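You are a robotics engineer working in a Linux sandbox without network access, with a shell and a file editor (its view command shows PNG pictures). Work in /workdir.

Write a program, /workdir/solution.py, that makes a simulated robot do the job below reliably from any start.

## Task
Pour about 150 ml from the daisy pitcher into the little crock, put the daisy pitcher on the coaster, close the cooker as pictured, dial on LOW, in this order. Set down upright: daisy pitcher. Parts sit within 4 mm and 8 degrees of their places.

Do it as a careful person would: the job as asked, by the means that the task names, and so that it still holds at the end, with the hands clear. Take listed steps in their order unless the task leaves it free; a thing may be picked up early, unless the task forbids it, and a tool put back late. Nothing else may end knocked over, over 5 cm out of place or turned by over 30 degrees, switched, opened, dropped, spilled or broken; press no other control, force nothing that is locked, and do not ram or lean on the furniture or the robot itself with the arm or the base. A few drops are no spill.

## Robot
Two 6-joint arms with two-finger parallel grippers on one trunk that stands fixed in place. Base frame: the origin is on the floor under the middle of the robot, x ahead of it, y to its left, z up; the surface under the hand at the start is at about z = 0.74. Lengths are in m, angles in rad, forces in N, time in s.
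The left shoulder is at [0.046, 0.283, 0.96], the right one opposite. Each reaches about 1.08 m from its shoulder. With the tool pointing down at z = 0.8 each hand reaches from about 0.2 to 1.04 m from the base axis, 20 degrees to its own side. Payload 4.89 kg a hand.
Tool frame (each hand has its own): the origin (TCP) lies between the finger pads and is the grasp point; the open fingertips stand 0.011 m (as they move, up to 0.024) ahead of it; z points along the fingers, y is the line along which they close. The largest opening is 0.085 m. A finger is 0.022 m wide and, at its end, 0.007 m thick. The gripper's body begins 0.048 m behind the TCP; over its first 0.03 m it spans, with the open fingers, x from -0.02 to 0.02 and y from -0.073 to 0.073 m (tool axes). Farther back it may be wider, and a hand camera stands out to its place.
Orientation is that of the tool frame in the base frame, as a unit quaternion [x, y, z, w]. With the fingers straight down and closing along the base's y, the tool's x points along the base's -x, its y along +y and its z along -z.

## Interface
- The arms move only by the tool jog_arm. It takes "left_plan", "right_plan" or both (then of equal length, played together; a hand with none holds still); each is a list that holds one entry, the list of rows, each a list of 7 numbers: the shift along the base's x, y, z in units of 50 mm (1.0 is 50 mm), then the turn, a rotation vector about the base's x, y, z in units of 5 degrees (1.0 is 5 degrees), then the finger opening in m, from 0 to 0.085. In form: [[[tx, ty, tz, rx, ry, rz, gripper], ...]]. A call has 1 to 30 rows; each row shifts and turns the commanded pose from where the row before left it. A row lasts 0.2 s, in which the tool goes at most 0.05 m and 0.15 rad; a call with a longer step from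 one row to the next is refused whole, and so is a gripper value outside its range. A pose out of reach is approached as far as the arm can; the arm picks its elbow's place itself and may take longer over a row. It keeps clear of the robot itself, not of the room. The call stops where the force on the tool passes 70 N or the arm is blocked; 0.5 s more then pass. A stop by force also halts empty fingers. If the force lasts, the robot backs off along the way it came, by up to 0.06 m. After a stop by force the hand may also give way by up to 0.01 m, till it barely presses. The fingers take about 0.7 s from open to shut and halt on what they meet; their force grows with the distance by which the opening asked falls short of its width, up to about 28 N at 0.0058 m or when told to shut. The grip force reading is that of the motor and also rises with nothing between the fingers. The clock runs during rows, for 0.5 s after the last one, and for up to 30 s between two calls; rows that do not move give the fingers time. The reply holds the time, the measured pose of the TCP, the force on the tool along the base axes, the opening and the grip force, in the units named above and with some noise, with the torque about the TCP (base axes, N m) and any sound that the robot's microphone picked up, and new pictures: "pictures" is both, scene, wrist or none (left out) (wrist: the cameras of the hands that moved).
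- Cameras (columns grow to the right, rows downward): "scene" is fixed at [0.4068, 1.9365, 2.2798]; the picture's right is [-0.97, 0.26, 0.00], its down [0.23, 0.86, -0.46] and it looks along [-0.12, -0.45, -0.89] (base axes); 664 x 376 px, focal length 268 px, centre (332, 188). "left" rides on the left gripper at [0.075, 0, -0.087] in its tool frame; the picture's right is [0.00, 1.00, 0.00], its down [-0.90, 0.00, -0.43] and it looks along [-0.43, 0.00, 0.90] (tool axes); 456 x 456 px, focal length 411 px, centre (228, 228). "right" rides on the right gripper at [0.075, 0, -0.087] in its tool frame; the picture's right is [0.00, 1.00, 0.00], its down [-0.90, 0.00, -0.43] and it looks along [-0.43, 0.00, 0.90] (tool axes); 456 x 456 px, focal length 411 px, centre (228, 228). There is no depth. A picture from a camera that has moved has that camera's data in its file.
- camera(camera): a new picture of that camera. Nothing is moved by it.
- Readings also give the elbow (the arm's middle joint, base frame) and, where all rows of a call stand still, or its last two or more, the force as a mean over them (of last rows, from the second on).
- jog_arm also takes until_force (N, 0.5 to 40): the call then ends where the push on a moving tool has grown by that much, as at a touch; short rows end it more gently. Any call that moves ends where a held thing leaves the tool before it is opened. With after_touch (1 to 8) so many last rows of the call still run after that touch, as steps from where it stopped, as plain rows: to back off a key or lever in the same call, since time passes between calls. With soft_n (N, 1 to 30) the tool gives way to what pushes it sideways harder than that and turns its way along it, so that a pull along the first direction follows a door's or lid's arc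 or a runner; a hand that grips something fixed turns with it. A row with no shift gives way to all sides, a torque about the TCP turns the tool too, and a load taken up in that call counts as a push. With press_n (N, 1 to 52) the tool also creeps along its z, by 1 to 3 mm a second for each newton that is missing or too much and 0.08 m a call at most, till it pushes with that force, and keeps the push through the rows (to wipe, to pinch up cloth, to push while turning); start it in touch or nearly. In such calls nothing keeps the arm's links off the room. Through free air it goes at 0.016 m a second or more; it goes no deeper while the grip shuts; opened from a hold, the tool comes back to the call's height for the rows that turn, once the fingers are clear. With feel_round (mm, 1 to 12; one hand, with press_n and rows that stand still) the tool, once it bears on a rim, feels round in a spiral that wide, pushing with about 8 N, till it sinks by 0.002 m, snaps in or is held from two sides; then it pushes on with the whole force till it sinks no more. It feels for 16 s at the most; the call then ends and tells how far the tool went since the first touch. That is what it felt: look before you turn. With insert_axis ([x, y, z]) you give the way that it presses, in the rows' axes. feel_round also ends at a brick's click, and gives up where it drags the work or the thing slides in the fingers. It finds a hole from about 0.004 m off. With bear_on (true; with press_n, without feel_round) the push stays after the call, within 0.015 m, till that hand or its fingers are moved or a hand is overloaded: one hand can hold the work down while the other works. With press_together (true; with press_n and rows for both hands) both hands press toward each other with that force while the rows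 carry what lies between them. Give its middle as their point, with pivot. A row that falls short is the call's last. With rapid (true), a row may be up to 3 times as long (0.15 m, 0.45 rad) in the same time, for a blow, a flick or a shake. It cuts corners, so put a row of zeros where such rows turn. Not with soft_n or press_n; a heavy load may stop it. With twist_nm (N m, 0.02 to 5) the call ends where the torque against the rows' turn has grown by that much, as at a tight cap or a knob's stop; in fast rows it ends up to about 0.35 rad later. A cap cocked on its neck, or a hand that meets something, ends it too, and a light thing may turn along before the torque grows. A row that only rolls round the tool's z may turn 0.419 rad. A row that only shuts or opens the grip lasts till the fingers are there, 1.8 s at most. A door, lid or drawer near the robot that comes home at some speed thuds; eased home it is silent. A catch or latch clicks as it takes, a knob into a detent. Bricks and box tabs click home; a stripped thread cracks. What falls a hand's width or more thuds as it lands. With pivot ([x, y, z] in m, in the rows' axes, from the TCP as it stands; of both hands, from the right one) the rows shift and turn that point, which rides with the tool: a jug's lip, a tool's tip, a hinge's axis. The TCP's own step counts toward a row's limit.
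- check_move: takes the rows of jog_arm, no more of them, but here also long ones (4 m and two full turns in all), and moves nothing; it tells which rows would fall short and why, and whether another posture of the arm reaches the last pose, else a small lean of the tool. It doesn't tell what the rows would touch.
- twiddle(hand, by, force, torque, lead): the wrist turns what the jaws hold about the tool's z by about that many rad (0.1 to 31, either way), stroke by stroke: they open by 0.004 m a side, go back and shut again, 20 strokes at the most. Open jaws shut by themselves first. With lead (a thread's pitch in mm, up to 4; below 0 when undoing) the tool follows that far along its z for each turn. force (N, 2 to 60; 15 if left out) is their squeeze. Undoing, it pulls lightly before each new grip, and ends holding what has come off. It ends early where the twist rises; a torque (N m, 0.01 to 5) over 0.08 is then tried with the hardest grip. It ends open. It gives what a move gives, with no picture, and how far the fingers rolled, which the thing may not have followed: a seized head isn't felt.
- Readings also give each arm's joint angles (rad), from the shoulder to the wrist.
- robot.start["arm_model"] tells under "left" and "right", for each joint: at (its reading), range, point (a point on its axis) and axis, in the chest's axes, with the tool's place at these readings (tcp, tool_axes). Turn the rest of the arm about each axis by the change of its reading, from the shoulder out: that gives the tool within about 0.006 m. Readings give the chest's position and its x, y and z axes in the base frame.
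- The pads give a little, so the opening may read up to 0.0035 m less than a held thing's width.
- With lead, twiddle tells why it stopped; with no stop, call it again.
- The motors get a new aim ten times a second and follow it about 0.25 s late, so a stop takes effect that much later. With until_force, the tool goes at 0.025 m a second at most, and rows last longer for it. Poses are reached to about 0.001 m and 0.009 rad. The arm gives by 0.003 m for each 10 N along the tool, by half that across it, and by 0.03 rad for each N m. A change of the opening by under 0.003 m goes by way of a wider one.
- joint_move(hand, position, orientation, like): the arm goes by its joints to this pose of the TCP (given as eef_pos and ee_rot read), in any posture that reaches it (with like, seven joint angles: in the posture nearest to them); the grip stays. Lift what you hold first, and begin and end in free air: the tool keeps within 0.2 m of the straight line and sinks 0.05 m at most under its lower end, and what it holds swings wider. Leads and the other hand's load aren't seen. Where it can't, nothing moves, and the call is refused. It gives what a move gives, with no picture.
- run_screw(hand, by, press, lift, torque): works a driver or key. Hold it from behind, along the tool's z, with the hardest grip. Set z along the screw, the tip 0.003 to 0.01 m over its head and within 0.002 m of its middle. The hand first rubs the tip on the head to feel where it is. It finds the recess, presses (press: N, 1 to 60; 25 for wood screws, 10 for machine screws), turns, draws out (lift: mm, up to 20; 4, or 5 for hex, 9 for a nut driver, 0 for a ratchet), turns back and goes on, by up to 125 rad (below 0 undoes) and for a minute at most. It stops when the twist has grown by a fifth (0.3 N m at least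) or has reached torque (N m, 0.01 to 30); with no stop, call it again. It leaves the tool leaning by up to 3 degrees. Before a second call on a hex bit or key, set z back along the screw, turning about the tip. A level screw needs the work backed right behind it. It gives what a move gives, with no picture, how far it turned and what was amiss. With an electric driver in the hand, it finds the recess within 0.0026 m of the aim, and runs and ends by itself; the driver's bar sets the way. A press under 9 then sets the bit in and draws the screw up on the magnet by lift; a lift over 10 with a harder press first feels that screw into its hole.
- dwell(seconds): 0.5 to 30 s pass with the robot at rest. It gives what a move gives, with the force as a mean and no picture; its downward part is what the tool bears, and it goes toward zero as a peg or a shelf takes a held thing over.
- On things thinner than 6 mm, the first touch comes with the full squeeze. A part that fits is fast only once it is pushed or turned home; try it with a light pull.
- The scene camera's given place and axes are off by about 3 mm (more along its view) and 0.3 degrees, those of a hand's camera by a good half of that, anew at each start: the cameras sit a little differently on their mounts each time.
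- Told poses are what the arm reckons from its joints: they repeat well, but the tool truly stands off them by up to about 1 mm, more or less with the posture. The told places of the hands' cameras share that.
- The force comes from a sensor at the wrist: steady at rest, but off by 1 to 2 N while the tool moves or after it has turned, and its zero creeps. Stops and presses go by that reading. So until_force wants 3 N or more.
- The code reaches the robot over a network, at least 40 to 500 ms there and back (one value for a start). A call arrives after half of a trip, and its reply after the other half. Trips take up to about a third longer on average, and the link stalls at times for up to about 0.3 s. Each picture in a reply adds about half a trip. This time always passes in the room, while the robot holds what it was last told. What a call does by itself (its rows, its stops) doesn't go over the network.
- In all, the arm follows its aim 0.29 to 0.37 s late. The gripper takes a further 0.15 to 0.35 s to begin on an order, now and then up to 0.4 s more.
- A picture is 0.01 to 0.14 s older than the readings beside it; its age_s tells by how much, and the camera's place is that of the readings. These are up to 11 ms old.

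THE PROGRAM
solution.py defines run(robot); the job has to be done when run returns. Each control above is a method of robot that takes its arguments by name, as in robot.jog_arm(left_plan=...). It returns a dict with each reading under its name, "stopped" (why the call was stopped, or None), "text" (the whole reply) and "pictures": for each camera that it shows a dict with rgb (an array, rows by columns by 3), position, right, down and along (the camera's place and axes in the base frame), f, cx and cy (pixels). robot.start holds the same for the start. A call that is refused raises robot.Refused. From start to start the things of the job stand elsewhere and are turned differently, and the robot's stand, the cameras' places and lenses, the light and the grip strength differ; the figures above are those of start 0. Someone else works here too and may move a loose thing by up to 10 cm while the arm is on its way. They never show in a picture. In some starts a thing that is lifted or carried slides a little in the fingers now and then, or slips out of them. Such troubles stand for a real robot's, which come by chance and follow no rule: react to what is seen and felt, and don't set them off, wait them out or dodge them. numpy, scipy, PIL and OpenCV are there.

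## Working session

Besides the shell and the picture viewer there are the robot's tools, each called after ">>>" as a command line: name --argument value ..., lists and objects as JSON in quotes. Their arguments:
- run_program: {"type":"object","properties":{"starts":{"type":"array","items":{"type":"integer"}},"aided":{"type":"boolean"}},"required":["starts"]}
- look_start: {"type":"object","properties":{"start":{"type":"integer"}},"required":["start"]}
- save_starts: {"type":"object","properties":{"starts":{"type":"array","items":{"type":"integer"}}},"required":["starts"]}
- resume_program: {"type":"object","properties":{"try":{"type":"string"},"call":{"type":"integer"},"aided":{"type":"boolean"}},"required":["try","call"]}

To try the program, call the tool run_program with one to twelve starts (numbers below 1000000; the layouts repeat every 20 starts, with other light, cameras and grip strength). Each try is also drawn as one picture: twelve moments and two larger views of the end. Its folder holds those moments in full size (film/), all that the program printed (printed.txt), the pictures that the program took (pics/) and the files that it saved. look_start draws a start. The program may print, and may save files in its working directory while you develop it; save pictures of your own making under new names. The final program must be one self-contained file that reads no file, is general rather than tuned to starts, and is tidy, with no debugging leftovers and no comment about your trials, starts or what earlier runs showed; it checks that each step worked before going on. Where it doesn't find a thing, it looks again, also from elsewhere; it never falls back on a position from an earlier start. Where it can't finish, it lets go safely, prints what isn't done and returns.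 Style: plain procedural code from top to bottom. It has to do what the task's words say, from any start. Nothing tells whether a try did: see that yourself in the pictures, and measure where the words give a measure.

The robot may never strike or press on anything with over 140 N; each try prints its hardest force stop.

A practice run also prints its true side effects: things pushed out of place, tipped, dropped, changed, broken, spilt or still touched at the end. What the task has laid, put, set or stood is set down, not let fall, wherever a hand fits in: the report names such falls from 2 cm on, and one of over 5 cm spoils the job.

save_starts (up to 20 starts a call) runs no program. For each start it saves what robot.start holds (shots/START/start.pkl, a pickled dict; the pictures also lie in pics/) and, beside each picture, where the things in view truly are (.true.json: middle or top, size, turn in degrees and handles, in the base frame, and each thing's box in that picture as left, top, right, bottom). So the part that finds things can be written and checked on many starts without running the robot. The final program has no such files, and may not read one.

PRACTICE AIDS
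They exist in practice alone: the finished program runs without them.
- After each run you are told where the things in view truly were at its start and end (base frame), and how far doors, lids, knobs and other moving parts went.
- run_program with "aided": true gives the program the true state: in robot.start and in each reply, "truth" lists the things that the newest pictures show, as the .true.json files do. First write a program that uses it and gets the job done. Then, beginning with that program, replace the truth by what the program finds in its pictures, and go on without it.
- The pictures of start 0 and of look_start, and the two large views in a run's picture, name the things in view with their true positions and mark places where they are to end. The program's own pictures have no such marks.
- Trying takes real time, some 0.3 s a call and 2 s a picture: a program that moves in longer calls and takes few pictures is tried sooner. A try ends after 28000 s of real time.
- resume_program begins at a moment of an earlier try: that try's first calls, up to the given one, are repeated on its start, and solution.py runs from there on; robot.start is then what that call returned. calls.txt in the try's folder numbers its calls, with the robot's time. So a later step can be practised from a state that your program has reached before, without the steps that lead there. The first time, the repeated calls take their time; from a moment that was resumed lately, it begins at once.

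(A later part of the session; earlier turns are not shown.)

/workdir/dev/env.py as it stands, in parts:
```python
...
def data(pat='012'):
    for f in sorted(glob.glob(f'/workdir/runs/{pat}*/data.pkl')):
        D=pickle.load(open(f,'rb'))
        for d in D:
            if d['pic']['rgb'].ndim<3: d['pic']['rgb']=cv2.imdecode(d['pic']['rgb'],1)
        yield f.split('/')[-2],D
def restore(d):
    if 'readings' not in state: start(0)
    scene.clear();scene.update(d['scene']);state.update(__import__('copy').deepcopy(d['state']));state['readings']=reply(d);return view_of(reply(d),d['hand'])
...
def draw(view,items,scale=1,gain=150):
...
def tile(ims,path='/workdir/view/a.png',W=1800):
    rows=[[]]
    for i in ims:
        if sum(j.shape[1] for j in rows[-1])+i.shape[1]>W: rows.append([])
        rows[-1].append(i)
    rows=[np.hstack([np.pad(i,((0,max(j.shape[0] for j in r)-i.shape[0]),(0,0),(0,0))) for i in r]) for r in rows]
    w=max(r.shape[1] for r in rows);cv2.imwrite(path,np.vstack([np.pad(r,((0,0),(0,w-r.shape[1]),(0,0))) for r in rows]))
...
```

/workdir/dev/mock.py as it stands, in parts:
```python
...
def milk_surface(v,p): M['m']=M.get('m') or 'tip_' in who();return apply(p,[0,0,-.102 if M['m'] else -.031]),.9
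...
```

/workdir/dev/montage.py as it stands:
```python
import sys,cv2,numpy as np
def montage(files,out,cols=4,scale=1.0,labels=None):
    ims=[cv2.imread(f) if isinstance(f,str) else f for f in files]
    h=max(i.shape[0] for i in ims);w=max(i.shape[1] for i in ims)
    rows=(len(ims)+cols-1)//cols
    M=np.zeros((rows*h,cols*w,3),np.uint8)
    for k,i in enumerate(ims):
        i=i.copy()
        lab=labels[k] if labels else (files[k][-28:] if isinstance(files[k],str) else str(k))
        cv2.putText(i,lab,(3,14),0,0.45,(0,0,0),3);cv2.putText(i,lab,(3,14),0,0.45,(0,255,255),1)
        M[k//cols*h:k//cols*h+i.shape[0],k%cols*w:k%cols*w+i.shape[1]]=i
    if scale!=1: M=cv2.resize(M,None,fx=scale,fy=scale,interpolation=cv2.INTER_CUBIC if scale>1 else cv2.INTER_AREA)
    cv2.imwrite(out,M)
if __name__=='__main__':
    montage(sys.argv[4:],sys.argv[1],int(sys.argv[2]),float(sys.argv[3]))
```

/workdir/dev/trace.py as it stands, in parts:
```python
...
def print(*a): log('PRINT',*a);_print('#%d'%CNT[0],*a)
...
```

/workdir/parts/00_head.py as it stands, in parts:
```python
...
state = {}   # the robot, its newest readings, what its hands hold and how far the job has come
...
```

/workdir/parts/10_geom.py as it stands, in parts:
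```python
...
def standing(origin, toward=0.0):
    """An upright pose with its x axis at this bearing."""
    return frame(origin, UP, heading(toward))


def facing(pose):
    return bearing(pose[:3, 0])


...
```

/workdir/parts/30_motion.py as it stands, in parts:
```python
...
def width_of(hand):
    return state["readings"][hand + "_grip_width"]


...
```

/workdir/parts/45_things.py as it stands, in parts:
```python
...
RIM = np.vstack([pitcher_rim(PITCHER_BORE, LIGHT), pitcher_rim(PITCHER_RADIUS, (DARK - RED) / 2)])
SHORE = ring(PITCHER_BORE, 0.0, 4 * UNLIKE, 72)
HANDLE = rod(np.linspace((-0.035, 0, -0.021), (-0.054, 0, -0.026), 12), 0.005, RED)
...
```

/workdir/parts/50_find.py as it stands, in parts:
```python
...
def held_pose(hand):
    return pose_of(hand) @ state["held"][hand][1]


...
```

```bash
cd /workdir && cat dev/env.py dev/trace.py dev/sub.py build.sh; ls runs | tail -30
```

```text
import sys,glob,json,time,pickle;sys.path.insert(0,'/workdir/dev')
import util
from montage import montage
for f in sorted(glob.glob('/workdir/parts/*.py')): exec(compile(open(f).read(),f,'exec'))
np.set_printoptions(precision=4,suppress=True,linewidth=200)
def start(s):
    class R: start=pickle.load(open(f'/workdir/shots/{s}/start.pkl','rb'))
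    state.clear();begin(R);scene.clear();return R.start
def data(pat='012'):
    for f in sorted(glob.glob(f'/workdir/runs/{pat}*/data.pkl')):
        D=pickle.load(open(f,'rb'))
        for d in D:
            if d['pic']['rgb'].ndim<3: d['pic']['rgb']=cv2.imdecode(d['pic']['rgb'],1)
        yield f.split('/')[-2],D
def restore(d):
    if 'readings' not in state: start(0)
    scene.clear();scene.update(d['scene']);state.update(__import__('copy').deepcopy(d['state']));state['readings']=reply(d);return view_of(reply(d),d['hand'])
def bgr(d,g=1): return (255*(d['pic']['rgb'][:,:,::-1]/255.)**g).astype(np.uint8)
def reply(d): return dict(d['readings'],pictures={d['hand']:d['pic']})
def draw(view,items,scale=1,gain=150):
    im=np.clip(view['colours'][...,2::-1]*np.array([.5,.75,1.1])*gain,0,255);im=(im*(.6+.4*view['colours'][...,3:])).astype(np.uint8)
    im=cv2.resize(im,None,fx=scale,fy=scale,interpolation=cv2.INTER_CUBIC)
    for o,p in items:
        c,seen=contrasts(view,o,p[None],2.0)
        X=apply(p,o[:,:3]);X=X+o[:,6:7]*unit(np.cross(X-eye(view),o[:,3:6]@p[:3,:3].T))
        for q,v,s in zip(project(view,X),c[0],seen[0]):
            if np.abs(q).max()<2000: cv2.circle(im,tuple(int(x) for x in (q+.5)*scale),1,(255,0,0) if not s else (0,255,0) if v>.5 else (0,255,255) if v>.2 else (255,0,255),-1)
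    return im
def cal(D):
    start(0)
    for h in HANDS: calibrate(h,[reply(d) for d in D if d['hand']==h][:2])
def tposes(T):
    g=lambda n:np.array(T[n].get('centre',T[n].get('top')));Y=lambda n:T[n]['yaw'];o={}
    if 'little crock' in T:o['cooker']=frame(at_height(g('little crock'),CROCK_TOP),UP,heading(Y('little crock')-90))
    if 'daisy pitcher' in T:y=Y('daisy pitcher');o['pitcher']=frame(g('daisy pitcher')+.06*UP+.0175*heading(y),UP,heading(y))
    if 'coaster' in T:o['coaster']=shifted(np.eye(4),at_height(g('coaster'),COASTER_TOP))
    if 'little cooker lid' in T:o['lid']=shifted(np.eye(4),g('little cooker lid')+.025*UP)
    if 'lid seal' in T:o['seal']=shifted(np.eye(4),g('lid seal')+.004*UP)
    if 'dial thermometer' in T:
        t=T['dial thermometer'];a=heading(t['yaw']-90)*np.sin(np.radians(t.get('tilt',0)))+UP*np.cos(np.radians(t.get('tilt',0)))
        y=heading(t['yaw']+180.);o['thermometer']=frame(g('dial thermometer')+a*.053,np.cross(-a,y),-a)
    if 'slow cooker leaflet' in T:o['leaflet']=frame(at_height(g("slow cooker leaflet"),TABLE)+.095*heading(Y("slow cooker leaflet")-90),UP,heading(Y('slow cooker leaflet')-90))
    if 'drying board' in T:o['board']=frame(at_height(g('drying board'),.795),UP,heading(Y('drying board')-90))
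    return o
def rect(v,P,z,ur,vr,res=.25,grid=10,ax=(0,1,2)):
    c=v['camera'];p=dict(position=c[:3,3],right=c[:3,0],down=c[:3,1],along=c[:3,2],f=v['f'],cx=228,cy=228,rgb=np.clip(v['colours'][...,:3]*[200,140,80],0,255).astype(np.uint8))
    return util.rect(p,P[:3,3]+z*P[:3,ax[2]],P[:3,ax[0]],P[:3,ax[1]],ur,vr,res,grid,.7)
def tile(ims,path='/workdir/view/a.png',W=1800):
    rows=[[]]
    for i in ims:
        if sum(j.shape[1] for j in rows[-1])+i.shape[1]>W: rows.append([])
        rows[-1].append(i)
    rows=[np.hstack([np.pad(i,((0,max(j.shape[0] for j in r)-i.shape[0]),(0,0),(0,0))) for i in r]) for r in rows]
    w=max(r.shape[1] for r in rows);cv2.imwrite(path,np.vstack([np.pad(r,((0,0),(0,w-r.shape[1]),(0,0))) for r in rows]))
def fake(f,w=.0852):
    p=util.load(f);h='left' if 'left' in f else 'right'
    t=frame(np.array(p['position']),p['along'],np.array(p['right']))@np.linalg.inv(MOUNT)
    return {'pictures':{h:p},h+'_eef_pos':t[:3,3],h+'_grip_width':w},h


# ---- dev only
import time,pickle,sys,traceback,copy
TR={};LOG=[];SHOTS=[];CNT=[0]
np.set_printoptions(precision=4,suppress=True,linewidth=200)
def log(*a):
    LOG.append('#%d %.0f '%(CNT[0],state['readings']['clock'] if 'readings' in state else 0)+' '.join(str(x) for x in a))
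def _who():
    return '>'.join(f.name for f in traceback.extract_stack() if f.name in globals() and f.name not in('run','_run','succeeds','_who','_note','play','log','look','go'))
def _mm(v): return np.round(1000*np.asarray(v),1)
_N={'cooker':('little crock',None),'pitcher':('daisy pitcher',(-.0175,0,-.06)),'coaster':('coaster',None),'seal':('lid seal',(0,0,-.004)),'lid':('little cooker lid',(0,0,-.025)),'thermometer':('dial thermometer',(.053,0,0))}
def _err(name,pose):
    n,o=_N[name];t=TR.get(n)
    if not t: return ''
    c=np.array(t.get('centre',t.get('top')));e=apply(pose,o or (0,0,0))-c
    return 'err %s%s tilt %.1f/%s'%(_mm(e if o else e[:2]),'' if t['n']==CNT[0] else '(old)',angle_between(pose[:3,2],UP),t.get('tilt',0))
def _snap():
    return dict(scene=dict(scene),state=copy.deepcopy({k:v for k,v in state.items() if k not in('robot','readings','overviews','finger pictures')}),truth=dict(TR),n=CNT[0])
def _note(r):
    for t in r.get('truth') or []:
        if t['name']=='coaster' and 'top' not in t: continue
        t=dict(t,n=CNT[0]);o=TR.get(t['name']);TR[t['name']]=t
        c=lambda t:np.array(t.get('centre',t.get('top',[0,0,0])))
        if o and np.linalg.norm(c(o)-c(t))>.0025 and not any(_N[n][0]==t['name'] for n,_ in state.get('held',{}).values()): log('MOVED',t['name'],_mm(c(t)-c(o)),'since #%d'%o['n'],c(t),t.get('yaw'),t.get('tilt',''))
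    for h,p in (r.get('pictures') or {}).items():
        if h!='scene': SHOTS.append(dict(_snap(),label=_who(),hand=h,pic=dict(p,rgb=cv2.imencode('.png',np.asarray(p['rgb']))[1]),readings={k:v for k,v in r.items() if k not in('pictures','truth')}))
def _wrap(robot):
    class W:
        start=robot.start; Refused=robot.Refused
        def __getattr__(s,n):
            def g(**k):
                r=getattr(robot,n)(**k);CNT[0]+=1
                if n=='jog_arm':
                    h='left' if 'left_plan' in k else 'right'
                    extra=[l[:110] for l in r['text'].split('\n') if l.strip() and not l.startswith(('left','right','chest','clock','truth','pictures'))]
                    LOG.append('  .%d %.1f %s%d %s F%s w%.4f %.0f %s %s'%(CNT[0],r['clock'],h[0],len(k[h+'_plan'][0]),r[h+'_eef_pos'],r[h+'_force'],r[h+'_grip_width'],r[h+'_finger_force'],_who(),extra or ''))
                _note(r)
                return r
            return g
    _note(robot.start)
    return W()
def _hook(name,say):
    f=globals()[name]
    def g(*a,**k):
        before=_snap();t=time.process_time()
        r=f(*a,**k)
        try:
            s=say(r,before,*a,**k)
            if s is not None: log(name,s,'(%.1fs)'%(time.process_time()-t))
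        except Exception as e: log('hook',name,repr(e))
        return r
    globals()[name]=g
_hook('sight',lambda r,b,v,n:'%s %.2f %s %s'%(n,r[0],r[1][:3,3],_err(n,r[1])))
_hook('confirm',lambda r,b,v,n,*a:'%s %s sup %.2f d%s %s'%(n,r,support(v,outline_of(n),scene[n]),_mm((scene[n]-b['scene'][n])[:3,3]),_err(n,scene[n])))
def _ch(r,b,h,v):
    n=state['held'][h][0];o=HELD[n][0];d=difference(b['state']['held'][h][1],state['held'][h][1])
    return '%s sup %s d%s r%s %s'%(n,[round(float(support([x],o,held_pose(h))),2) for x in v],_mm(d[0]),np.round(np.degrees(d[1]),1),_err(n,held_pose(h)))
_hook('check_hold',_ch)
_hook('inspect_pitcher',lambda r,b,h:'%s ml %s'%(r and round(r),_err('pitcher',held_pose(h))))
_hook('milk_surface',lambda r,b,v,p:'%.2f off %.1f'%(r[1],angle_between(p[:3,3]-r[0],p[:3,2])))
_hook('support',lambda r,b,*a:'%s %.2f'%(sys._getframe(2).f_code.co_name,r) if _who().endswith(('seen_near','look_at_dial')) else None)
_hook('tip_pitcher',lambda r,b,h,*a:'%s -> %.0f'%(np.round(a,1),r))
_hook('lower',lambda r,b,*a,**k:'short %.1f'%(1000*r))
_hook('best_of',lambda r,b,*a:'%s %.2f'%r)
_hook('locate_thermometer',lambda r,b:'%s %s'%(scene['thermometer'][:3,3],_err('thermometer',scene['thermometer'])))
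_hook('read_face',lambda r,b,v:'%s turn %.0f off %s'%(r,needle_turn(),_mm((state['face']-scene['cooker'])[:2,3])))
_hook('find_leaflet',lambda r,b:'%s %.0f sup %.2f true %s'%(scene['leaflet'][:3,3],facing(scene['leaflet']),support(state['overviews'],LEAFLET,scene['leaflet']),{k:v for k,v in TR.get('slow cooker leaflet',{}).items() if k in('centre','yaw')}))
_hook('find_board',lambda r,b,v:'%s %.0f'%(scene['board'][:3,3],facing(scene['board'])) if 'board' in scene else 'NONE')
for _n in('plan_pouring_grip','plan_shift','plan_head_grip'): _hook(_n,lambda r,b:'None' if r is None else '%s z%s'%(r[0],r[1][:3,2]))
_print=print
def print(*a): log('PRINT',*a);_print('#%d'%CNT[0],*a)
_run=run
def run(robot):
    try: _run(_wrap(robot))
    except Exception: print(traceback.format_exc()[-900:])
    finally:
        open('log.txt','w').write('\n'.join(LOG)+'\n');pickle.dump(SHOTS,open('data.pkl','wb'));pickle.dump(_snap(),open('end.pkl','wb'))
import glob,re
def sub(f,a,b):
    f=glob.glob('/workdir/parts/'+f+'*')[0]
    s=open(f).read();assert s.count(a)==1,(f,a,s.count(a));open(f,'w').write(s.replace(a,b))
def fn(f,name,new):
    f=glob.glob('/workdir/parts/'+f+'*')[0]
    s=open(f).read();m=re.search(r'^def %s\(.*?\n(\n\n|\Z)'%name,s,re.S|re.M);assert m,name
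    open(f,'w').write(s[:m.start()]+(new+m.group(1) if new else '')+s[m.end():])
#!/bin/bash
cd /workdir; cat parts/*.py "$@" > solution.py; python3 -m py_compile solution.py
012_start20
012_start21
012_start22
012_start26
012_start32
012_start37
014_start40
014_start41
014_start42
014_start43
014_start44
014_start45
014_start46
014_start50
014_start52
014_start55
014_start57
014_start58
015_start60
015_start61
015_start62
015_start65
016_start63
016_start64
016_start66
016_start67
016_start68
016_start70
016_start75
016_start77
```

```bash
cd /workdir && sed -n '/^  \.44 /,/^  \.125 /p' runs/016_start70/log.txt | cut -c1-190 | head -120
```

```text
  .44 152.1 r1 [0.6753, 0.1887, 0.9047] F[-0.3, -3.2, -2.3] w0.0851 0 pour>lift_pitcher>take 
#44 152 confirm pitcher True sup 0.96 d[ 0.6 -0.1  0. ] err [ 0.3 -0.3 -0.4] tilt 0.0/0 (0.1s)
  .45 153.3 r2 [0.6944, 0.1807, 0.8746] F[-0.6, -2.7, -1.8] w0.0851 0 pour>lift_pitcher>take 
  .46 156.3 r11 [0.7247, 0.1703, 0.8321] F[-0.2, 0.1, -0.2] w0.0851 0 pour>lift_pitcher>take 
  .47 157.3 r1 [0.7241, 0.1693, 0.8321] F[0.0, 0.2, -0.1] w0.0851 0 pour>lift_pitcher>take>settle 
  .48 159.4 r4 [0.7241, 0.1692, 0.8321] F[0.1, 0.0, 0.1] w0.0564 25 pour>lift_pitcher>take>set_grip 
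  .49 162.6 r12 [0.7244, 0.1691, 0.9789] F[0.1, -0.1, -4.4] w0.0564 25 pour>lift_pitcher>raise_pitcher 
  .50 165.4 r10 [0.7669, 0.0026, 0.9782] F[0.2, 0.8, -4.1] w0.0564 25 pour>carry_pitcher 
  .51 173.2 l30 [0.6818, 0.2676, 0.8346] F[-0.9, -2.0, -0.1] w0.0851 0 pour>watch>look_at>travel 
  .52 176.3 l12 [0.6107, 0.0351, 0.9491] F[-0.1, -1.8, -1.3] w0.0851 0 pour>watch>look_at>travel 
  .53 177.3 l1 [0.6108, 0.0354, 0.9491] F[-0.2, -2.3, -1.2] w0.0851 0 pour>watch>look_at 
#53 177 confirm cooker True sup 0.65 d[-1.8  0.8  0. ] err [-1.3  0.7] tilt 0.0/0 (0.1s)
  .54 184.7 l30 [0.4945, 0.4129, 1.0383] F[0.5, 0.0, -1.2] w0.0851 0 pour>carry_pitcher>park>travel 
  .55 188.4 l15 [0.4075, 0.5137, 1.2204] F[1.6, 2.0, -4.8] w0.0851 0 pour>carry_pitcher>park>travel 
  .56 189.6 r2 [0.766, 0.0027, 0.9789] F[0.4, 0.4, -4.1] w0.0564 25 pour>carry_pitcher 
  .57 190.5 r1 [0.766, 0.0027, 0.9787] F[0.4, 0.3, -4.0] w0.0564 24 pour>inspect_pitcher 
#57 190 check_hold pitcher sup [0.68] d[ 0.1 -0.1  0.1] r[ 0.5 -0.  -0.7] err [-0.1  0.1 -0.4] tilt 0.3/0 (0.2s)
#57 190 milk_surface 0.95 off 0.7 (0.1s)
#57 190 inspect_pitcher 180 ml err [-0.1  0.1 -0.4] tilt 0.3/0 (0.4s)
  .58 191.9 r1 [0.7668, 0.0034, 0.9704] F[0.3, 0.2, -4.0] w0.0564 25 pour>tip_pitcher 
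  .59 194.5 r9 [0.7614, 0.0106, 0.9512] F[-0.4, 1.2, -2.9] w0.0564 25 pour>tip_pitcher 
  .60 201.2 r30 [0.7669, 0.0013, 0.9168] F[-0.7, 1.5, -1.7] w0.0564 25 pour>tip_pitcher 
  .61 203.6 r8 [0.767, 0.0012, 0.9168] F[-0.5, 1.5, -1.6] w0.0564 25 pour>tip_pitcher 
  .62 208.5 r21 [0.7664, 0.0028, 0.97] F[0.3, 0.8, -3.5] w0.0564 25 pour>tip_pitcher 
  .63 209.5 r1 [0.7664, 0.0028, 0.97] F[0.4, 0.4, -3.6] w0.0564 25 pour>tip_pitcher>inspect_pitcher 
#63 210 check_hold pitcher sup [-0.1] d[0. 0. 0.] r[0. 0. 0.] err [-2.8  5.4  7. ] tilt 0.3/18 (0.2s)
#63 210 milk_surface 0.87 off 2.3 (0.1s)
#63 210 inspect_pitcher 102 ml err [-3.7  7.6  7.8] tilt 2.7/18 (0.4s)
#63 210 tip_pitcher [-62.1  33.1  80.5] -> 102 (0.5s)
  .64 210.9 r1 [0.7663, 0.0016, 0.9702] F[0.2, 0.8, -3.5] w0.0564 25 pour>tip_pitcher 
  .65 214.4 r14 [0.7632, 0.0092, 0.9246] F[-0.6, 1.1, -2.2] w0.0564 25 pour>tip_pitcher 
  .66 220.6 r27 [0.7673, 0.0003, 0.9159] F[-1.0, 1.6, -2.1] w0.0564 25 pour>tip_pitcher 
  .67 225.5 r21 [0.7667, 0.0018, 0.9701] F[0.3, 0.6, -3.5] w0.0564 25 pour>tip_pitcher 
  .68 226.5 r1 [0.7666, 0.0018, 0.9701] F[-0.1, 0.6, -3.4] w0.0564 25 pour>tip_pitcher>inspect_pitcher 
#68 226 check_hold pitcher sup [-0.09] d[0. 0. 0.] r[0. 0. 0.] err [-3.8  7.3  5. ] tilt 0.1/17 (0.2s)
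#68 226 milk_surface 0.92 off 1.8 (0.1s)
#68 226 inspect_pitcher 123 ml err [-3.8  7.3  5. ] tilt 0.1/17 (0.3s)
#68 226 tip_pitcher [-62.1  55.7  80.5] -> 123 (0.4s)
  .69 227.8 r1 [0.7669, 0.0016, 0.9702] F[0.5, 0.5, -3.4] w0.0564 25 pour>tip_pitcher 
  .70 231.2 r13 [0.7626, 0.0102, 0.927] F[-0.2, 1.2, -2.5] w0.0564 24 pour>tip_pitcher 
  .71 237.9 r30 [0.7672, -0.0002, 0.915] F[-1.2, 1.8, -2.0] w0.0564 24 pour>tip_pitcher 
  .72 242.9 r21 [0.7663, 0.0016, 0.9709] F[0.2, 0.6, -3.6] w0.0564 24 pour>tip_pitcher 
  .73 243.8 r1 [0.7663, 0.0015, 0.9709] F[0.1, 0.6, -3.3] w0.0564 25 pour>tip_pitcher>inspect_pitcher 
#73 244 check_hold pitcher sup [-0.05] d[0. 0. 0.] r[0. 0. 0.] err [-4.1  7.   5.8] tilt 0.1/17 (0.2s)
#73 244 milk_surface 0.91 off 0.9 (0.1s)
#73 244 inspect_pitcher 113 ml err [-4.1  7.   5.8] tilt 0.1/17 (0.4s)
#73 244 tip_pitcher [-62.1  52.   82. ] -> 113 (0.4s)
  .74 245.2 r1 [0.7672, 0.0021, 0.9701] F[0.1, 0.4, -3.2] w0.0564 25 pour>tip_pitcher 
  .75 248.8 r14 [0.762, 0.009, 0.9251] F[-0.2, 1.0, -2.2] w0.0564 25 pour>tip_pitcher 
  .76 255.3 r29 [0.7682, -0.0007, 0.9156] F[-0.9, 1.5, -1.4] w0.0564 25 pour>tip_pitcher 
  .77 260.3 r21 [0.7661, 0.0022, 0.97] F[0.3, 0.4, -3.8] w0.0564 24 pour>tip_pitcher 
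  .78 261.2 r1 [0.7661, 0.0022, 0.9699] F[0.5, 0.4, -3.6] w0.0564 25 pour>tip_pitcher>inspect_pitcher 
#78 261 check_hold pitcher sup [-0.05] d[0. 0. 0.] r[0. 0. 0.] err [-3.3  6.8  4.8] tilt 0.1/16 (0.2s)
#78 261 milk_surface 0.91 off 1.4 (0.1s)
#78 261 inspect_pitcher 107 ml err [-3.3  6.8  4.8] tilt 0.1/16 (0.3s)
#78 261 tip_pitcher [-62.1  53.7  83.5] -> 107 (0.4s)
  .79 262.6 r1 [0.766, 0.001, 0.9792] F[0.7, 0.2, -3.8] w0.0564 24 pour>raise_pitcher 
#79 263 PRINT Trouble: too little milk came out.
  .80 263.5 r1 [0.7668, 0.0015, 0.9791] F[0.5, 0.5, -3.6] w0.0564 24 put_back>raise_pitcher 
  .81 266.3 r10 [0.7247, 0.169, 0.9783] F[0.0, -0.4, -3.8] w0.0564 25 put_back>stand_pitcher>carry_pitcher 
  .82 268.4 r7 [0.7255, 0.1679, 0.8619] F[0.0, -0.1, -3.2] w0.0564 24 put_back>stand_pitcher 
  .83 269.4 r1 [0.7254, 0.168, 0.8619] F[0.2, -0.2, -3.6] w0.0564 25 put_back>stand_pitcher>inspect_pitcher 
#83 269 check_hold pitcher sup [0.52] d[-8.6 -0.  -5.7] r[-0.6 -0.   0.8] err [-16.9   7.4   3.8] tilt 0.4/17 (0.2s)
#83 269 milk_surface 0.77 off 9.8 (0.1s)
#83 269 inspect_pitcher 103 ml err [-7.   3.8  1.8] tilt 10.1/17 (0.3s)
  .84 271.2 r3 [0.7301, 0.1669, 0.8409] F[0.3, 0.3, -3.3] w0.0564 25 put_back>stand_pitcher>lower 
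  .85 273.2 r14 [0.7308, 0.1668, 0.8354] F[-0.2, -0.2, -1.8] w0.0564 25 put_back>stand_pitcher>lower ['stopped in row 7 (right hand): the force on the tool changed by as much as was asked; t
#85 273 lower short 4.4 (0.0s)
  .86 275.5 r4 [0.7309, 0.1668, 0.8354] F[-0.2, 0.0, 0.1] w0.0851 0 put_back>stand_pitcher>release>set_grip 
#86 273 MOVED daisy pitcher [ 6. -4. -1.] since #85 [0.721 0.169 0.8  ] -22.0 0
  .87 277.0 r4 [0.6952, 0.182, 0.9057] F[-0.1, -0.2, -0.4] w0.0851 0 put_back>stand_pitcher>release 
  .88 278.8 r4 [0.6992, 0.1844, 0.963] F[-0.2, 0.1, -0.7] w0.0851 0 pour>find>look_at>travel 
  .89 279.8 r1 [0.6991, 0.1845, 0.9629] F[-0.2, -0.2, -0.5] w0.0851 0 pour>find>look_at 
#89 280 sight pitcher 0.96 [0.7369 0.1631 0.8597] err [-0.4  0.7 -0.3] tilt 0.0/0 (0.7s)
#89 280 plan_pouring_grip right z[ 0.5878  0.     -0.809 ] (0.6s)
  .90 283.1 r6 [0.687, 0.1828, 0.9052] F[0.2, -0.2, -0.3] w0.0851 0 pour>lift_pitcher>take>reach>travel 
  .91 284.1 r1 [0.6871, 0.1827, 0.9051] F[0.3, -0.3, -0.2] w0.0851 0 pour>lift_pitcher>take 
#91 284 confirm pitcher True sup 0.96 d[ 0.1 -0.1  0. ] err [-0.2  0.6 -0.3] tilt 0.0/0 (0.1s)
  .92 285.4 r2 [0.7079, 0.1749, 0.8752] F[-0.4, -0.3, -0.4] w0.0851 0 pour>lift_pitcher>take 
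  .93 288.3 r11 [0.7361, 0.1626, 0.8316] F[-0.2, 0.3, 0.4] w0.0851 0 pour>lift_pitcher>take 
  .94 290.4 r4 [0.7361, 0.1627, 0.8317] F[0.4, 0.0, 2.8] w0.0564 24 pour>lift_pitcher>take>set_grip 
  .95 293.6 r12 [0.7364, 0.1625, 0.9777] F[-0.1, 0.1, -3.2] w0.0564 25 pour>lift_pitcher>raise_pitcher 
  .96 296.4 r10 [0.7658, 0.0033, 0.9791] F[0.7, 0.6, -2.9] w0.0564 25 pour>carry_pitcher 
  .97 304.0 l30 [0.6818, 0.268, 0.8347] F[-0.6, -1.5, -0.1] w0.0851 0 pour>watch>look_at>travel 
  .98 307.1 l12 [0.6116, 0.0358, 0.9494] F[-0.6, -2.2, -1.5] w0.0851 0 pour>watch>look_at>travel 
  .99 308.1 l1 [0.6118, 0.036, 0.9494] F[-0.7, -2.1, -1.2] w0.0851 0 pour>watch>look_at 
#99 308 confirm cooker True sup 0.65 d[-1.3  1.2  0. ] err [-0.8  1.1] tilt 0.0/0 (0.1s)
  .100 315.4 l30 [0.4944, 0.4129, 1.0385] F[0.5, -0.1, -1.1] w0.0851 0 pour>carry_pitcher>park>travel 
  .101 319.1 l15 [0.4076, 0.5136, 1.2199] F[1.8, 1.8, -4.5] w0.0851 0 pour>carry_pitcher>park>travel 
  .102 320.2 r2 [0.7657, 0.0031, 0.9793] F[-0.3, 0.4, -2.7] w0.0564 25 pour>carry_pitcher 
  .103 321.2 r1 [0.7657, 0.0031, 0.9793] F[0.1, 0.1, -3.1] w0.0564 25 pour>inspect_pitcher 
#103 321 check_hold pitcher sup [0.69] d[ 0.9 -0.2  0.1] r[-0.1 -0.   0.1] err [-0.1  0.  -0.2] tilt 0.2/0 (0.2s)
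#103 321 milk_surface 0.90 off 0.8 (0.1s)
#103 321 inspect_pitcher 124 ml err [-0.1  0.  -0.2] tilt 0.2/0 (0.3s)
  .104 322.6 r1 [0.766, 0.0026, 0.9693] F[0.4, 0.7, -2.4] w0.0564 25 pour>tip_pitcher 
  .105 325.9 r13 [0.7616, 0.0111, 0.9286] F[-0.3, 1.3, -1.9] w0.0564 25 pour>tip_pitcher 
  .106 332.5 r29 [0.7669, 0.0011, 0.9172] F[-1.0, 1.7, -0.3] w0.0564 24 pour>tip_pitcher 
  .107 337.5 r21 [0.7653, 0.0029, 0.9694] F[0.0, 0.5, -1.6] w0.0564 25 pour>tip_pitcher 
  .108 338.4 r1 [0.7653, 0.0029, 0.9694] F[0.1, 0.6, -1.5] w0.0564 24 pour>tip_pitcher>inspect_pitcher 
#108 338 check_hold pitcher sup [0.73] d[-0.1 -0.  -0.1] r[-0.3 -0.   0.4] err [-0.3  0.8 -0.2] tilt 0.2/0 (0.2s)
#108 338 milk_surface 0.94 off 0.6 (0.1s)
#108 338 inspect_pitcher 4 ml err [-0.3  0.8 -0.2] tilt 0.2/0 (0.4s)
#108 338 tip_pitcher [-61.8  51.6  80.5] -> 30 (0.5s)
  .109 339.8 r1 [0.7655, 0.0027, 0.9786] F[0.3, 0.2, -2.3] w0.0564 24 pour>raise_pitcher 
#109 340 PRINT Poured about 150 ml.
  .110 344.4 r19 [0.8691, 0.1965, 0.9785] F[-0.1, -0.5, -2.0] w0.0564 24 put_pitcher_on_coaster>carry_pitcher 
  .111 351.0 l28 [0.7629, 0.3306, 1.005] F[-0.3, -3.6, -0.3] w0.0851 0 put_pitcher_on_coaster>watch>look_at>travel 
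  .112 352.0 l1 [0.7629, 0.3309, 1.0052] F[-0.7, -3.3, -0.5] w0.0851 0 put_pitcher_on_coaster>watch>look_at 
#112 352 confirm coaster True sup 0.88 d[-1.4  2.3  0. ] err [-1.4  1.6] tilt 0.0/0 (0.0s)
  .113 358.5 l28 [0.4077, 0.5137, 1.2199] F[2.1, 2.1, -3.8] w0.0851 0 put_pitcher_on_coaster>stand_pitcher>carry_pitcher>park>travel 
  .114 359.7 r2 [0.8693, 0.1965, 0.9782] F[-0.1, 0.0, -1.8] w0.0564 24 put_pitcher_on_coaster>stand_pitcher>carry_pitcher 
  .115 361.9 r7 [0.8698, 0.1975, 0.8679] F[-0.2, -0.2, -1.7] w0.0564 25 put_pitcher_on_coaster>stand_pitcher 
  .116 362.8 r1 [0.8698, 0.1975, 0.8682] F[-0.2, -0.2, -1.5] w0.0564 25 put_pitcher_on_coaster>stand_pitcher>inspect_pitcher 
#116 363 check_hold pitcher sup [0.75] d[-0.  0.  0.] r[-0. -0.  0.] err [-0.2  0.5  0.5] tilt 0.3/0 (0.2s)
#116 363 milk_surface 0.88 off 0.5 (0.2s)
#116 363 inspect_pitcher 27 ml err [-0.2  0.5  0.5] tilt 0.3/0 (0.4s)
  .117 364.3 r1 [0.8687, 0.1972, 0.8478] F[0.2, -0.3, -1.2] w0.0564 24 put_pitcher_on_coaster>stand_pitcher>lower 
  .118 366.9 r14 [0.8687, 0.1968, 0.8375] F[0.2, 0.0, 0.9] w0.0564 25 put_pitcher_on_coaster>stand_pitcher>lower ['stopped in row 10 (right hand): the force on the tool changed by as much as
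#118 367 lower short -0.1 (0.0s)
  .119 369.1 r4 [0.8687, 0.1968, 0.8375] F[-0.2, 0.1, -0.3] w0.0851 0 put_pitcher_on_coaster>stand_pitcher>release>set_grip 
```

```bash
cd /workdir && grep -h "inspect_pitcher \|tip_pitcher \[" runs/01[56]*/log.txt -H | grep '#' | cut -c1-170; for r in runs/01[56]*; do echo $r $(grep "lift_pitcher>take>set_grip" $r/log.txt | head -1 | sed 's/.* w/w/' | cut -c1-14); done
```

```text
runs/016_start63/log.txt:#37 131 inspect_pitcher 181 ml err [0.3 1.2 0.5] tilt 0.1/0 (0.4s)
runs/016_start63/log.txt:#43 150 inspect_pitcher 27 ml err [1.3 0.5 0.5] tilt 0.1/0 (0.4s)
runs/016_start63/log.txt:#43 150 tip_pitcher [-96.9  33.   80.5] -> 32 (0.5s)
runs/016_start63/log.txt:#51 173 inspect_pitcher 32 ml err [0.7 0.7 0.7] tilt 0.1/0 (0.4s)
runs/016_start64/log.txt:#35 122 inspect_pitcher 180 ml err [-0.7  0.5 -0.5] tilt 0.1/0 (0.5s)
runs/016_start64/log.txt:#41 141 inspect_pitcher 24 ml err [-0.1  0.9  0.4] tilt 0.1/0 (0.4s)
runs/016_start64/log.txt:#41 141 tip_pitcher [-97.   33.1  80.5] -> 31 (0.5s)
runs/016_start64/log.txt:#49 163 inspect_pitcher 33 ml err [-0.3  1.7  0.1] tilt 0.1/0 (0.4s)
runs/016_start66/log.txt:#33 122 inspect_pitcher None ml err [-0.3  1.1  0.4] tilt 0.2/0 (0.3s)
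runs/016_start66/log.txt:#53 176 inspect_pitcher 180 ml err [-0.2 -0.2  0. ] tilt 0.4/0 (0.4s)
runs/016_start66/log.txt:#59 196 inspect_pitcher 19 ml err [ 0.4 -0.5 -0.4] tilt 0.3/0 (0.4s)
runs/016_start66/log.txt:#59 196 tip_pitcher [65.2 33.1 80.5] -> 31 (0.5s)
runs/016_start66/log.txt:#67 221 inspect_pitcher 24 ml err [ 0.2 -0.5 -0.5] tilt 0.2/0 (0.4s)
runs/016_start67/log.txt:#37 134 inspect_pitcher 168 ml err [5.9 0.4 1.8] tilt 3.9/1 (0.5s)
runs/016_start67/log.txt:#43 153 inspect_pitcher 4 ml err [2.5 0.9 0.1] tilt 2.6/5 (0.4s)
runs/016_start67/log.txt:#43 153 tip_pitcher [-169.7   38.7   83.2] -> 30 (0.5s)
runs/016_start67/log.txt:#48 170 inspect_pitcher 22 ml err [ 2.8  0.9 -0.2] tilt 0.2/2 (0.4s)
runs/016_start67/log.txt:#48 170 tip_pitcher [-169.7   68.7   83.2] -> 22 (0.4s)
runs/016_start67/log.txt:#58 196 inspect_pitcher 25 ml err [ 0.1 -0.  -0.6] tilt 1.8/2 (0.3s)
runs/016_start68/log.txt:#33 109 inspect_pitcher 173 ml err [3.3 0.7 0.8] tilt 2.7/0 (0.5s)
runs/016_start68/log.txt:#39 128 inspect_pitcher 13 ml err [3.4 1.7 0.5] tilt 0.1/4 (0.4s)
runs/016_start68/log.txt:#39 128 tip_pitcher [-173.3   36.4   82. ] -> 22 (0.6s)
runs/016_start68/log.txt:#47 150 inspect_pitcher 22 ml err [1.8 1.1 0.1] tilt 1.8/4 (0.4s)
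runs/016_start70/log.txt:#33 123 inspect_pitcher 178 ml err [-0.  -0.2  1. ] tilt 0.2/0 (0.5s)
runs/016_start70/log.txt:#57 190 inspect_pitcher 180 ml err [-0.1  0.1 -0.4] tilt 0.3/0 (0.4s)
runs/016_start70/log.txt:#63 210 inspect_pitcher 102 ml err [-3.7  7.6  7.8] tilt 2.7/18 (0.4s)
runs/016_start70/log.txt:#63 210 tip_pitcher [-62.1  33.1  80.5] -> 102 (0.5s)
runs/016_start70/log.txt:#68 226 inspect_pitcher 123 ml err [-3.8  7.3  5. ] tilt 0.1/17 (0.3s)
runs/016_start70/log.txt:#68 226 tip_pitcher [-62.1  55.7  80.5] -> 123 (0.4s)
runs/016_start70/log.txt:#73 244 inspect_pitcher 113 ml err [-4.1  7.   5.8] tilt 0.1/17 (0.4s)
runs/016_start70/log.txt:#73 244 tip_pitcher [-62.1  52.   82. ] -> 113 (0.4s)
runs/016_start70/log.txt:#78 261 inspect_pitcher 107 ml err [-3.3  6.8  4.8] tilt 0.1/16 (0.3s)
runs/016_start70/log.txt:#78 261 tip_pitcher [-62.1  53.7  83.5] -> 107 (0.4s)
runs/016_start70/log.txt:#83 269 inspect_pitcher 103 ml err [-7.   3.8  1.8] tilt 10.1/17 (0.3s)
runs/016_start70/log.txt:#103 321 inspect_pitcher 124 ml err [-0.1  0.  -0.2] tilt 0.2/0 (0.3s)
runs/016_start70/log.txt:#108 338 inspect_pitcher 4 ml err [-0.3  0.8 -0.2] tilt 0.2/0 (0.4s)
runs/016_start70/log.txt:#108 338 tip_pitcher [-61.8  51.6  80.5] -> 30 (0.5s)
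runs/016_start70/log.txt:#116 363 inspect_pitcher 27 ml err [-0.2  0.5  0.5] tilt 0.3/0 (0.4s)
runs/016_start75/log.txt:#33 114 inspect_pitcher 181 ml err [ 1.  -0.3  0.8] tilt 0.3/1 (0.5s)
runs/016_start75/log.txt:#54 171 inspect_pitcher 180 ml err [ 1.3  1.2 -0.6] tilt 0.3/0 (0.4s)
runs/016_start75/log.txt:#60 191 inspect_pitcher 22 ml err [ 1.1  0.6 -0.3] tilt 0.2/0 (0.3s)
runs/016_start75/log.txt:#60 191 tip_pitcher [-109.1   33.3   80.6] -> 30 (0.5s)
runs/016_start75/log.txt:#70 216 inspect_pitcher 29 ml err [ 1.   0.7 -0.8] tilt 0.0/0 (0.3s)
runs/016_start77/log.txt:#33 109 inspect_pitcher 180 ml err [ 0.1 -0.3  0.4] tilt 0.3/0 (0.5s)
runs/016_start77/log.txt:#39 128 inspect_pitcher 10 ml err [-0.2 -0.7 -0.5] tilt 0.4/1 (0.4s)
runs/016_start77/log.txt:#39 128 tip_pitcher [-130.7   33.3   80.6] -> 32 (0.6s)
runs/016_start77/log.txt:#47 150 inspect_pitcher 31 ml err [-0.6 -0.7  0.1] tilt 0.5/1 (0.4s)
runs/015_start60 w0.0576 19 pou
runs/015_start61 w0.0569 33 pou
runs/015_start62 w0.0568 37 pou
runs/015_start65 w0.0565 24 pou
runs/016_start63 w0.0567 31 pou
runs/016_start64 w0.0573 26 pou
runs/016_start66 w0.0577 42 pou
runs/016_start67 w0.0580 42 pou
runs/016_start68 w0.0581 26 pou
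runs/016_start70 w0.0580 25 pou
runs/016_start75 w0.0564 27 pou
runs/016_start77 w0.0572 41 pou
```

```bash
cd /workdir && export OMP_NUM_THREADS=1 OPENBLAS_NUM_THREADS=1 && grep -h "#.*\(check_hold pitcher\|milk_surface\|confirm pitcher\|plan_pouring\)" runs/016_start6[78]/log.txt | cut -c1-170; cat > /tmp/a.py <<'E'
exec(open('/workdir/dev/env.py').read())
ims=[]
for pat in ('016_start67','016_start68'):
  for r,D in data(pat):
    for d in D:
        if 'inspect_pitcher' in d['label']:
            v=restore(d);h=d['hand'];p=held_pose(h);t=d['truth']['daisy pitcher']
            print(r,d['n'],'yaw est %.1f true %.1f'%(facing(p),t['yaw']),t.get('tilt'),width_of(h),state['held'][h][1][:3,0])
            m,q=milk_surface(v,p)
            ims.append(draw(v,[(RIM,p),(SHORE,standing(m)),(HANDLE,p)],1,110))
tile(ims,W=1830)
E
python3 /tmp/a.py
```

```text
#23 88 plan_pouring_grip left z[ 0.3978  0.0846 -0.9135] (0.4s)
#27 106 confirm pitcher True sup 0.96 d[ 0.4 -0.1  0. ] err [ 1.   0.4 -0.6] tilt 0.0/0 (0.1s)
#37 134 check_hold pitcher sup [0.69] d[-1.3 -0.2  1.7] r[ 0.4  0.  -0.9] err [ 2.  -1.2  0.4] tilt 0.2/1 (0.3s)
#37 134 milk_surface 0.82 off 4.1 (0.2s)
#43 153 check_hold pitcher sup [0.67] d[-0.1  0.1  0.8] r[ 0.5  0.  -0.9] err [5.3 1.5 0.9] tilt 0.2/5 (0.2s)
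#43 153 milk_surface 0.88 off 2.8 (0.1s)
#48 170 check_hold pitcher sup [0.67] d[-0.2 -0.1 -0.2] r[ 0.  -0.  -0.1] err [ 2.8  0.9 -0.2] tilt 0.2/2 (0.2s)
#48 170 milk_surface 0.76 off 0.5 (0.1s)
#58 196 check_hold pitcher sup [0.67] d[-0.1  0.  -0.1] r[ 0.3 -0.  -0.6] err [ 1.9  0.8 -0.1] tilt 0.1/2 (0.2s)
#58 196 milk_surface 0.91 off 1.8 (0.1s)
#64 205 confirm pitcher True sup 0.93 d[-0.5 -0.1  0. ] err [ 0.7 -0.3 -0.2] tilt 0.1/0 (0.1s)
#20 71 plan_pouring_grip left z[ 0.3978  0.0846 -0.9135] (0.3s)
#23 82 confirm pitcher True sup 0.95 d[0.2 0.1 0. ] err [ 0.9  0.  -0.4] tilt 0.0/0 (0.1s)
#33 109 check_hold pitcher sup [0.79] d[-8.3 -0.2 22.2] r[ 0.6  0.  -1.3] err [ 0.9 -0.2 -0.1] tilt 0.3/0 (0.3s)
#33 109 milk_surface 0.82 off 2.5 (0.2s)
#39 128 check_hold pitcher sup [0.7] d[-0.1  0.1  0.6] r[ 0.5 -0.  -0.9] err [3.4 1.7 0.5] tilt 0.1/4 (0.2s)
#39 128 milk_surface 0.89 off 1.1 (0.1s)
#47 150 check_hold pitcher sup [0.73] d[ 0.  0. -0.] r[ 0.2 -0.  -0.3] err [3.7 1.5 0.7] tilt 0.0/4 (0.2s)
#47 150 milk_surface 0.88 off 1.9 (0.1s)
#52 158 confirm pitcher True sup 0.93 d[-3.4 -0.1  0. ] err [0.4 0.3 0.1] tilt 0.2/0 (0.1s)
016_start67 37 yaw est -169.6 true -166.0 1 0.0575 [0.8936 0.2079 0.3978]
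016_start67 43 yaw est -169.6 true -167.0 5 0.0575 [0.8661 0.1912 0.4619]
016_start67 48 yaw est -169.6 true -169.0 2 0.0575 [0.8907 0.1732 0.4203]
016_start67 58 yaw est -169.6 true -169.0 2 0.0575 [0.891  0.1715 0.4205]
016_start68 33 yaw est -173.3 true -173.0 0 0.0581 [0.8936 0.2079 0.3978]
016_start68 39 yaw est -173.3 true -174.0 4 0.0581 [0.88   0.1833 0.4381]
016_start68 47 yaw est -172.1 true -174.0 4 0.0581 [0.8828 0.1656 0.4395]
```

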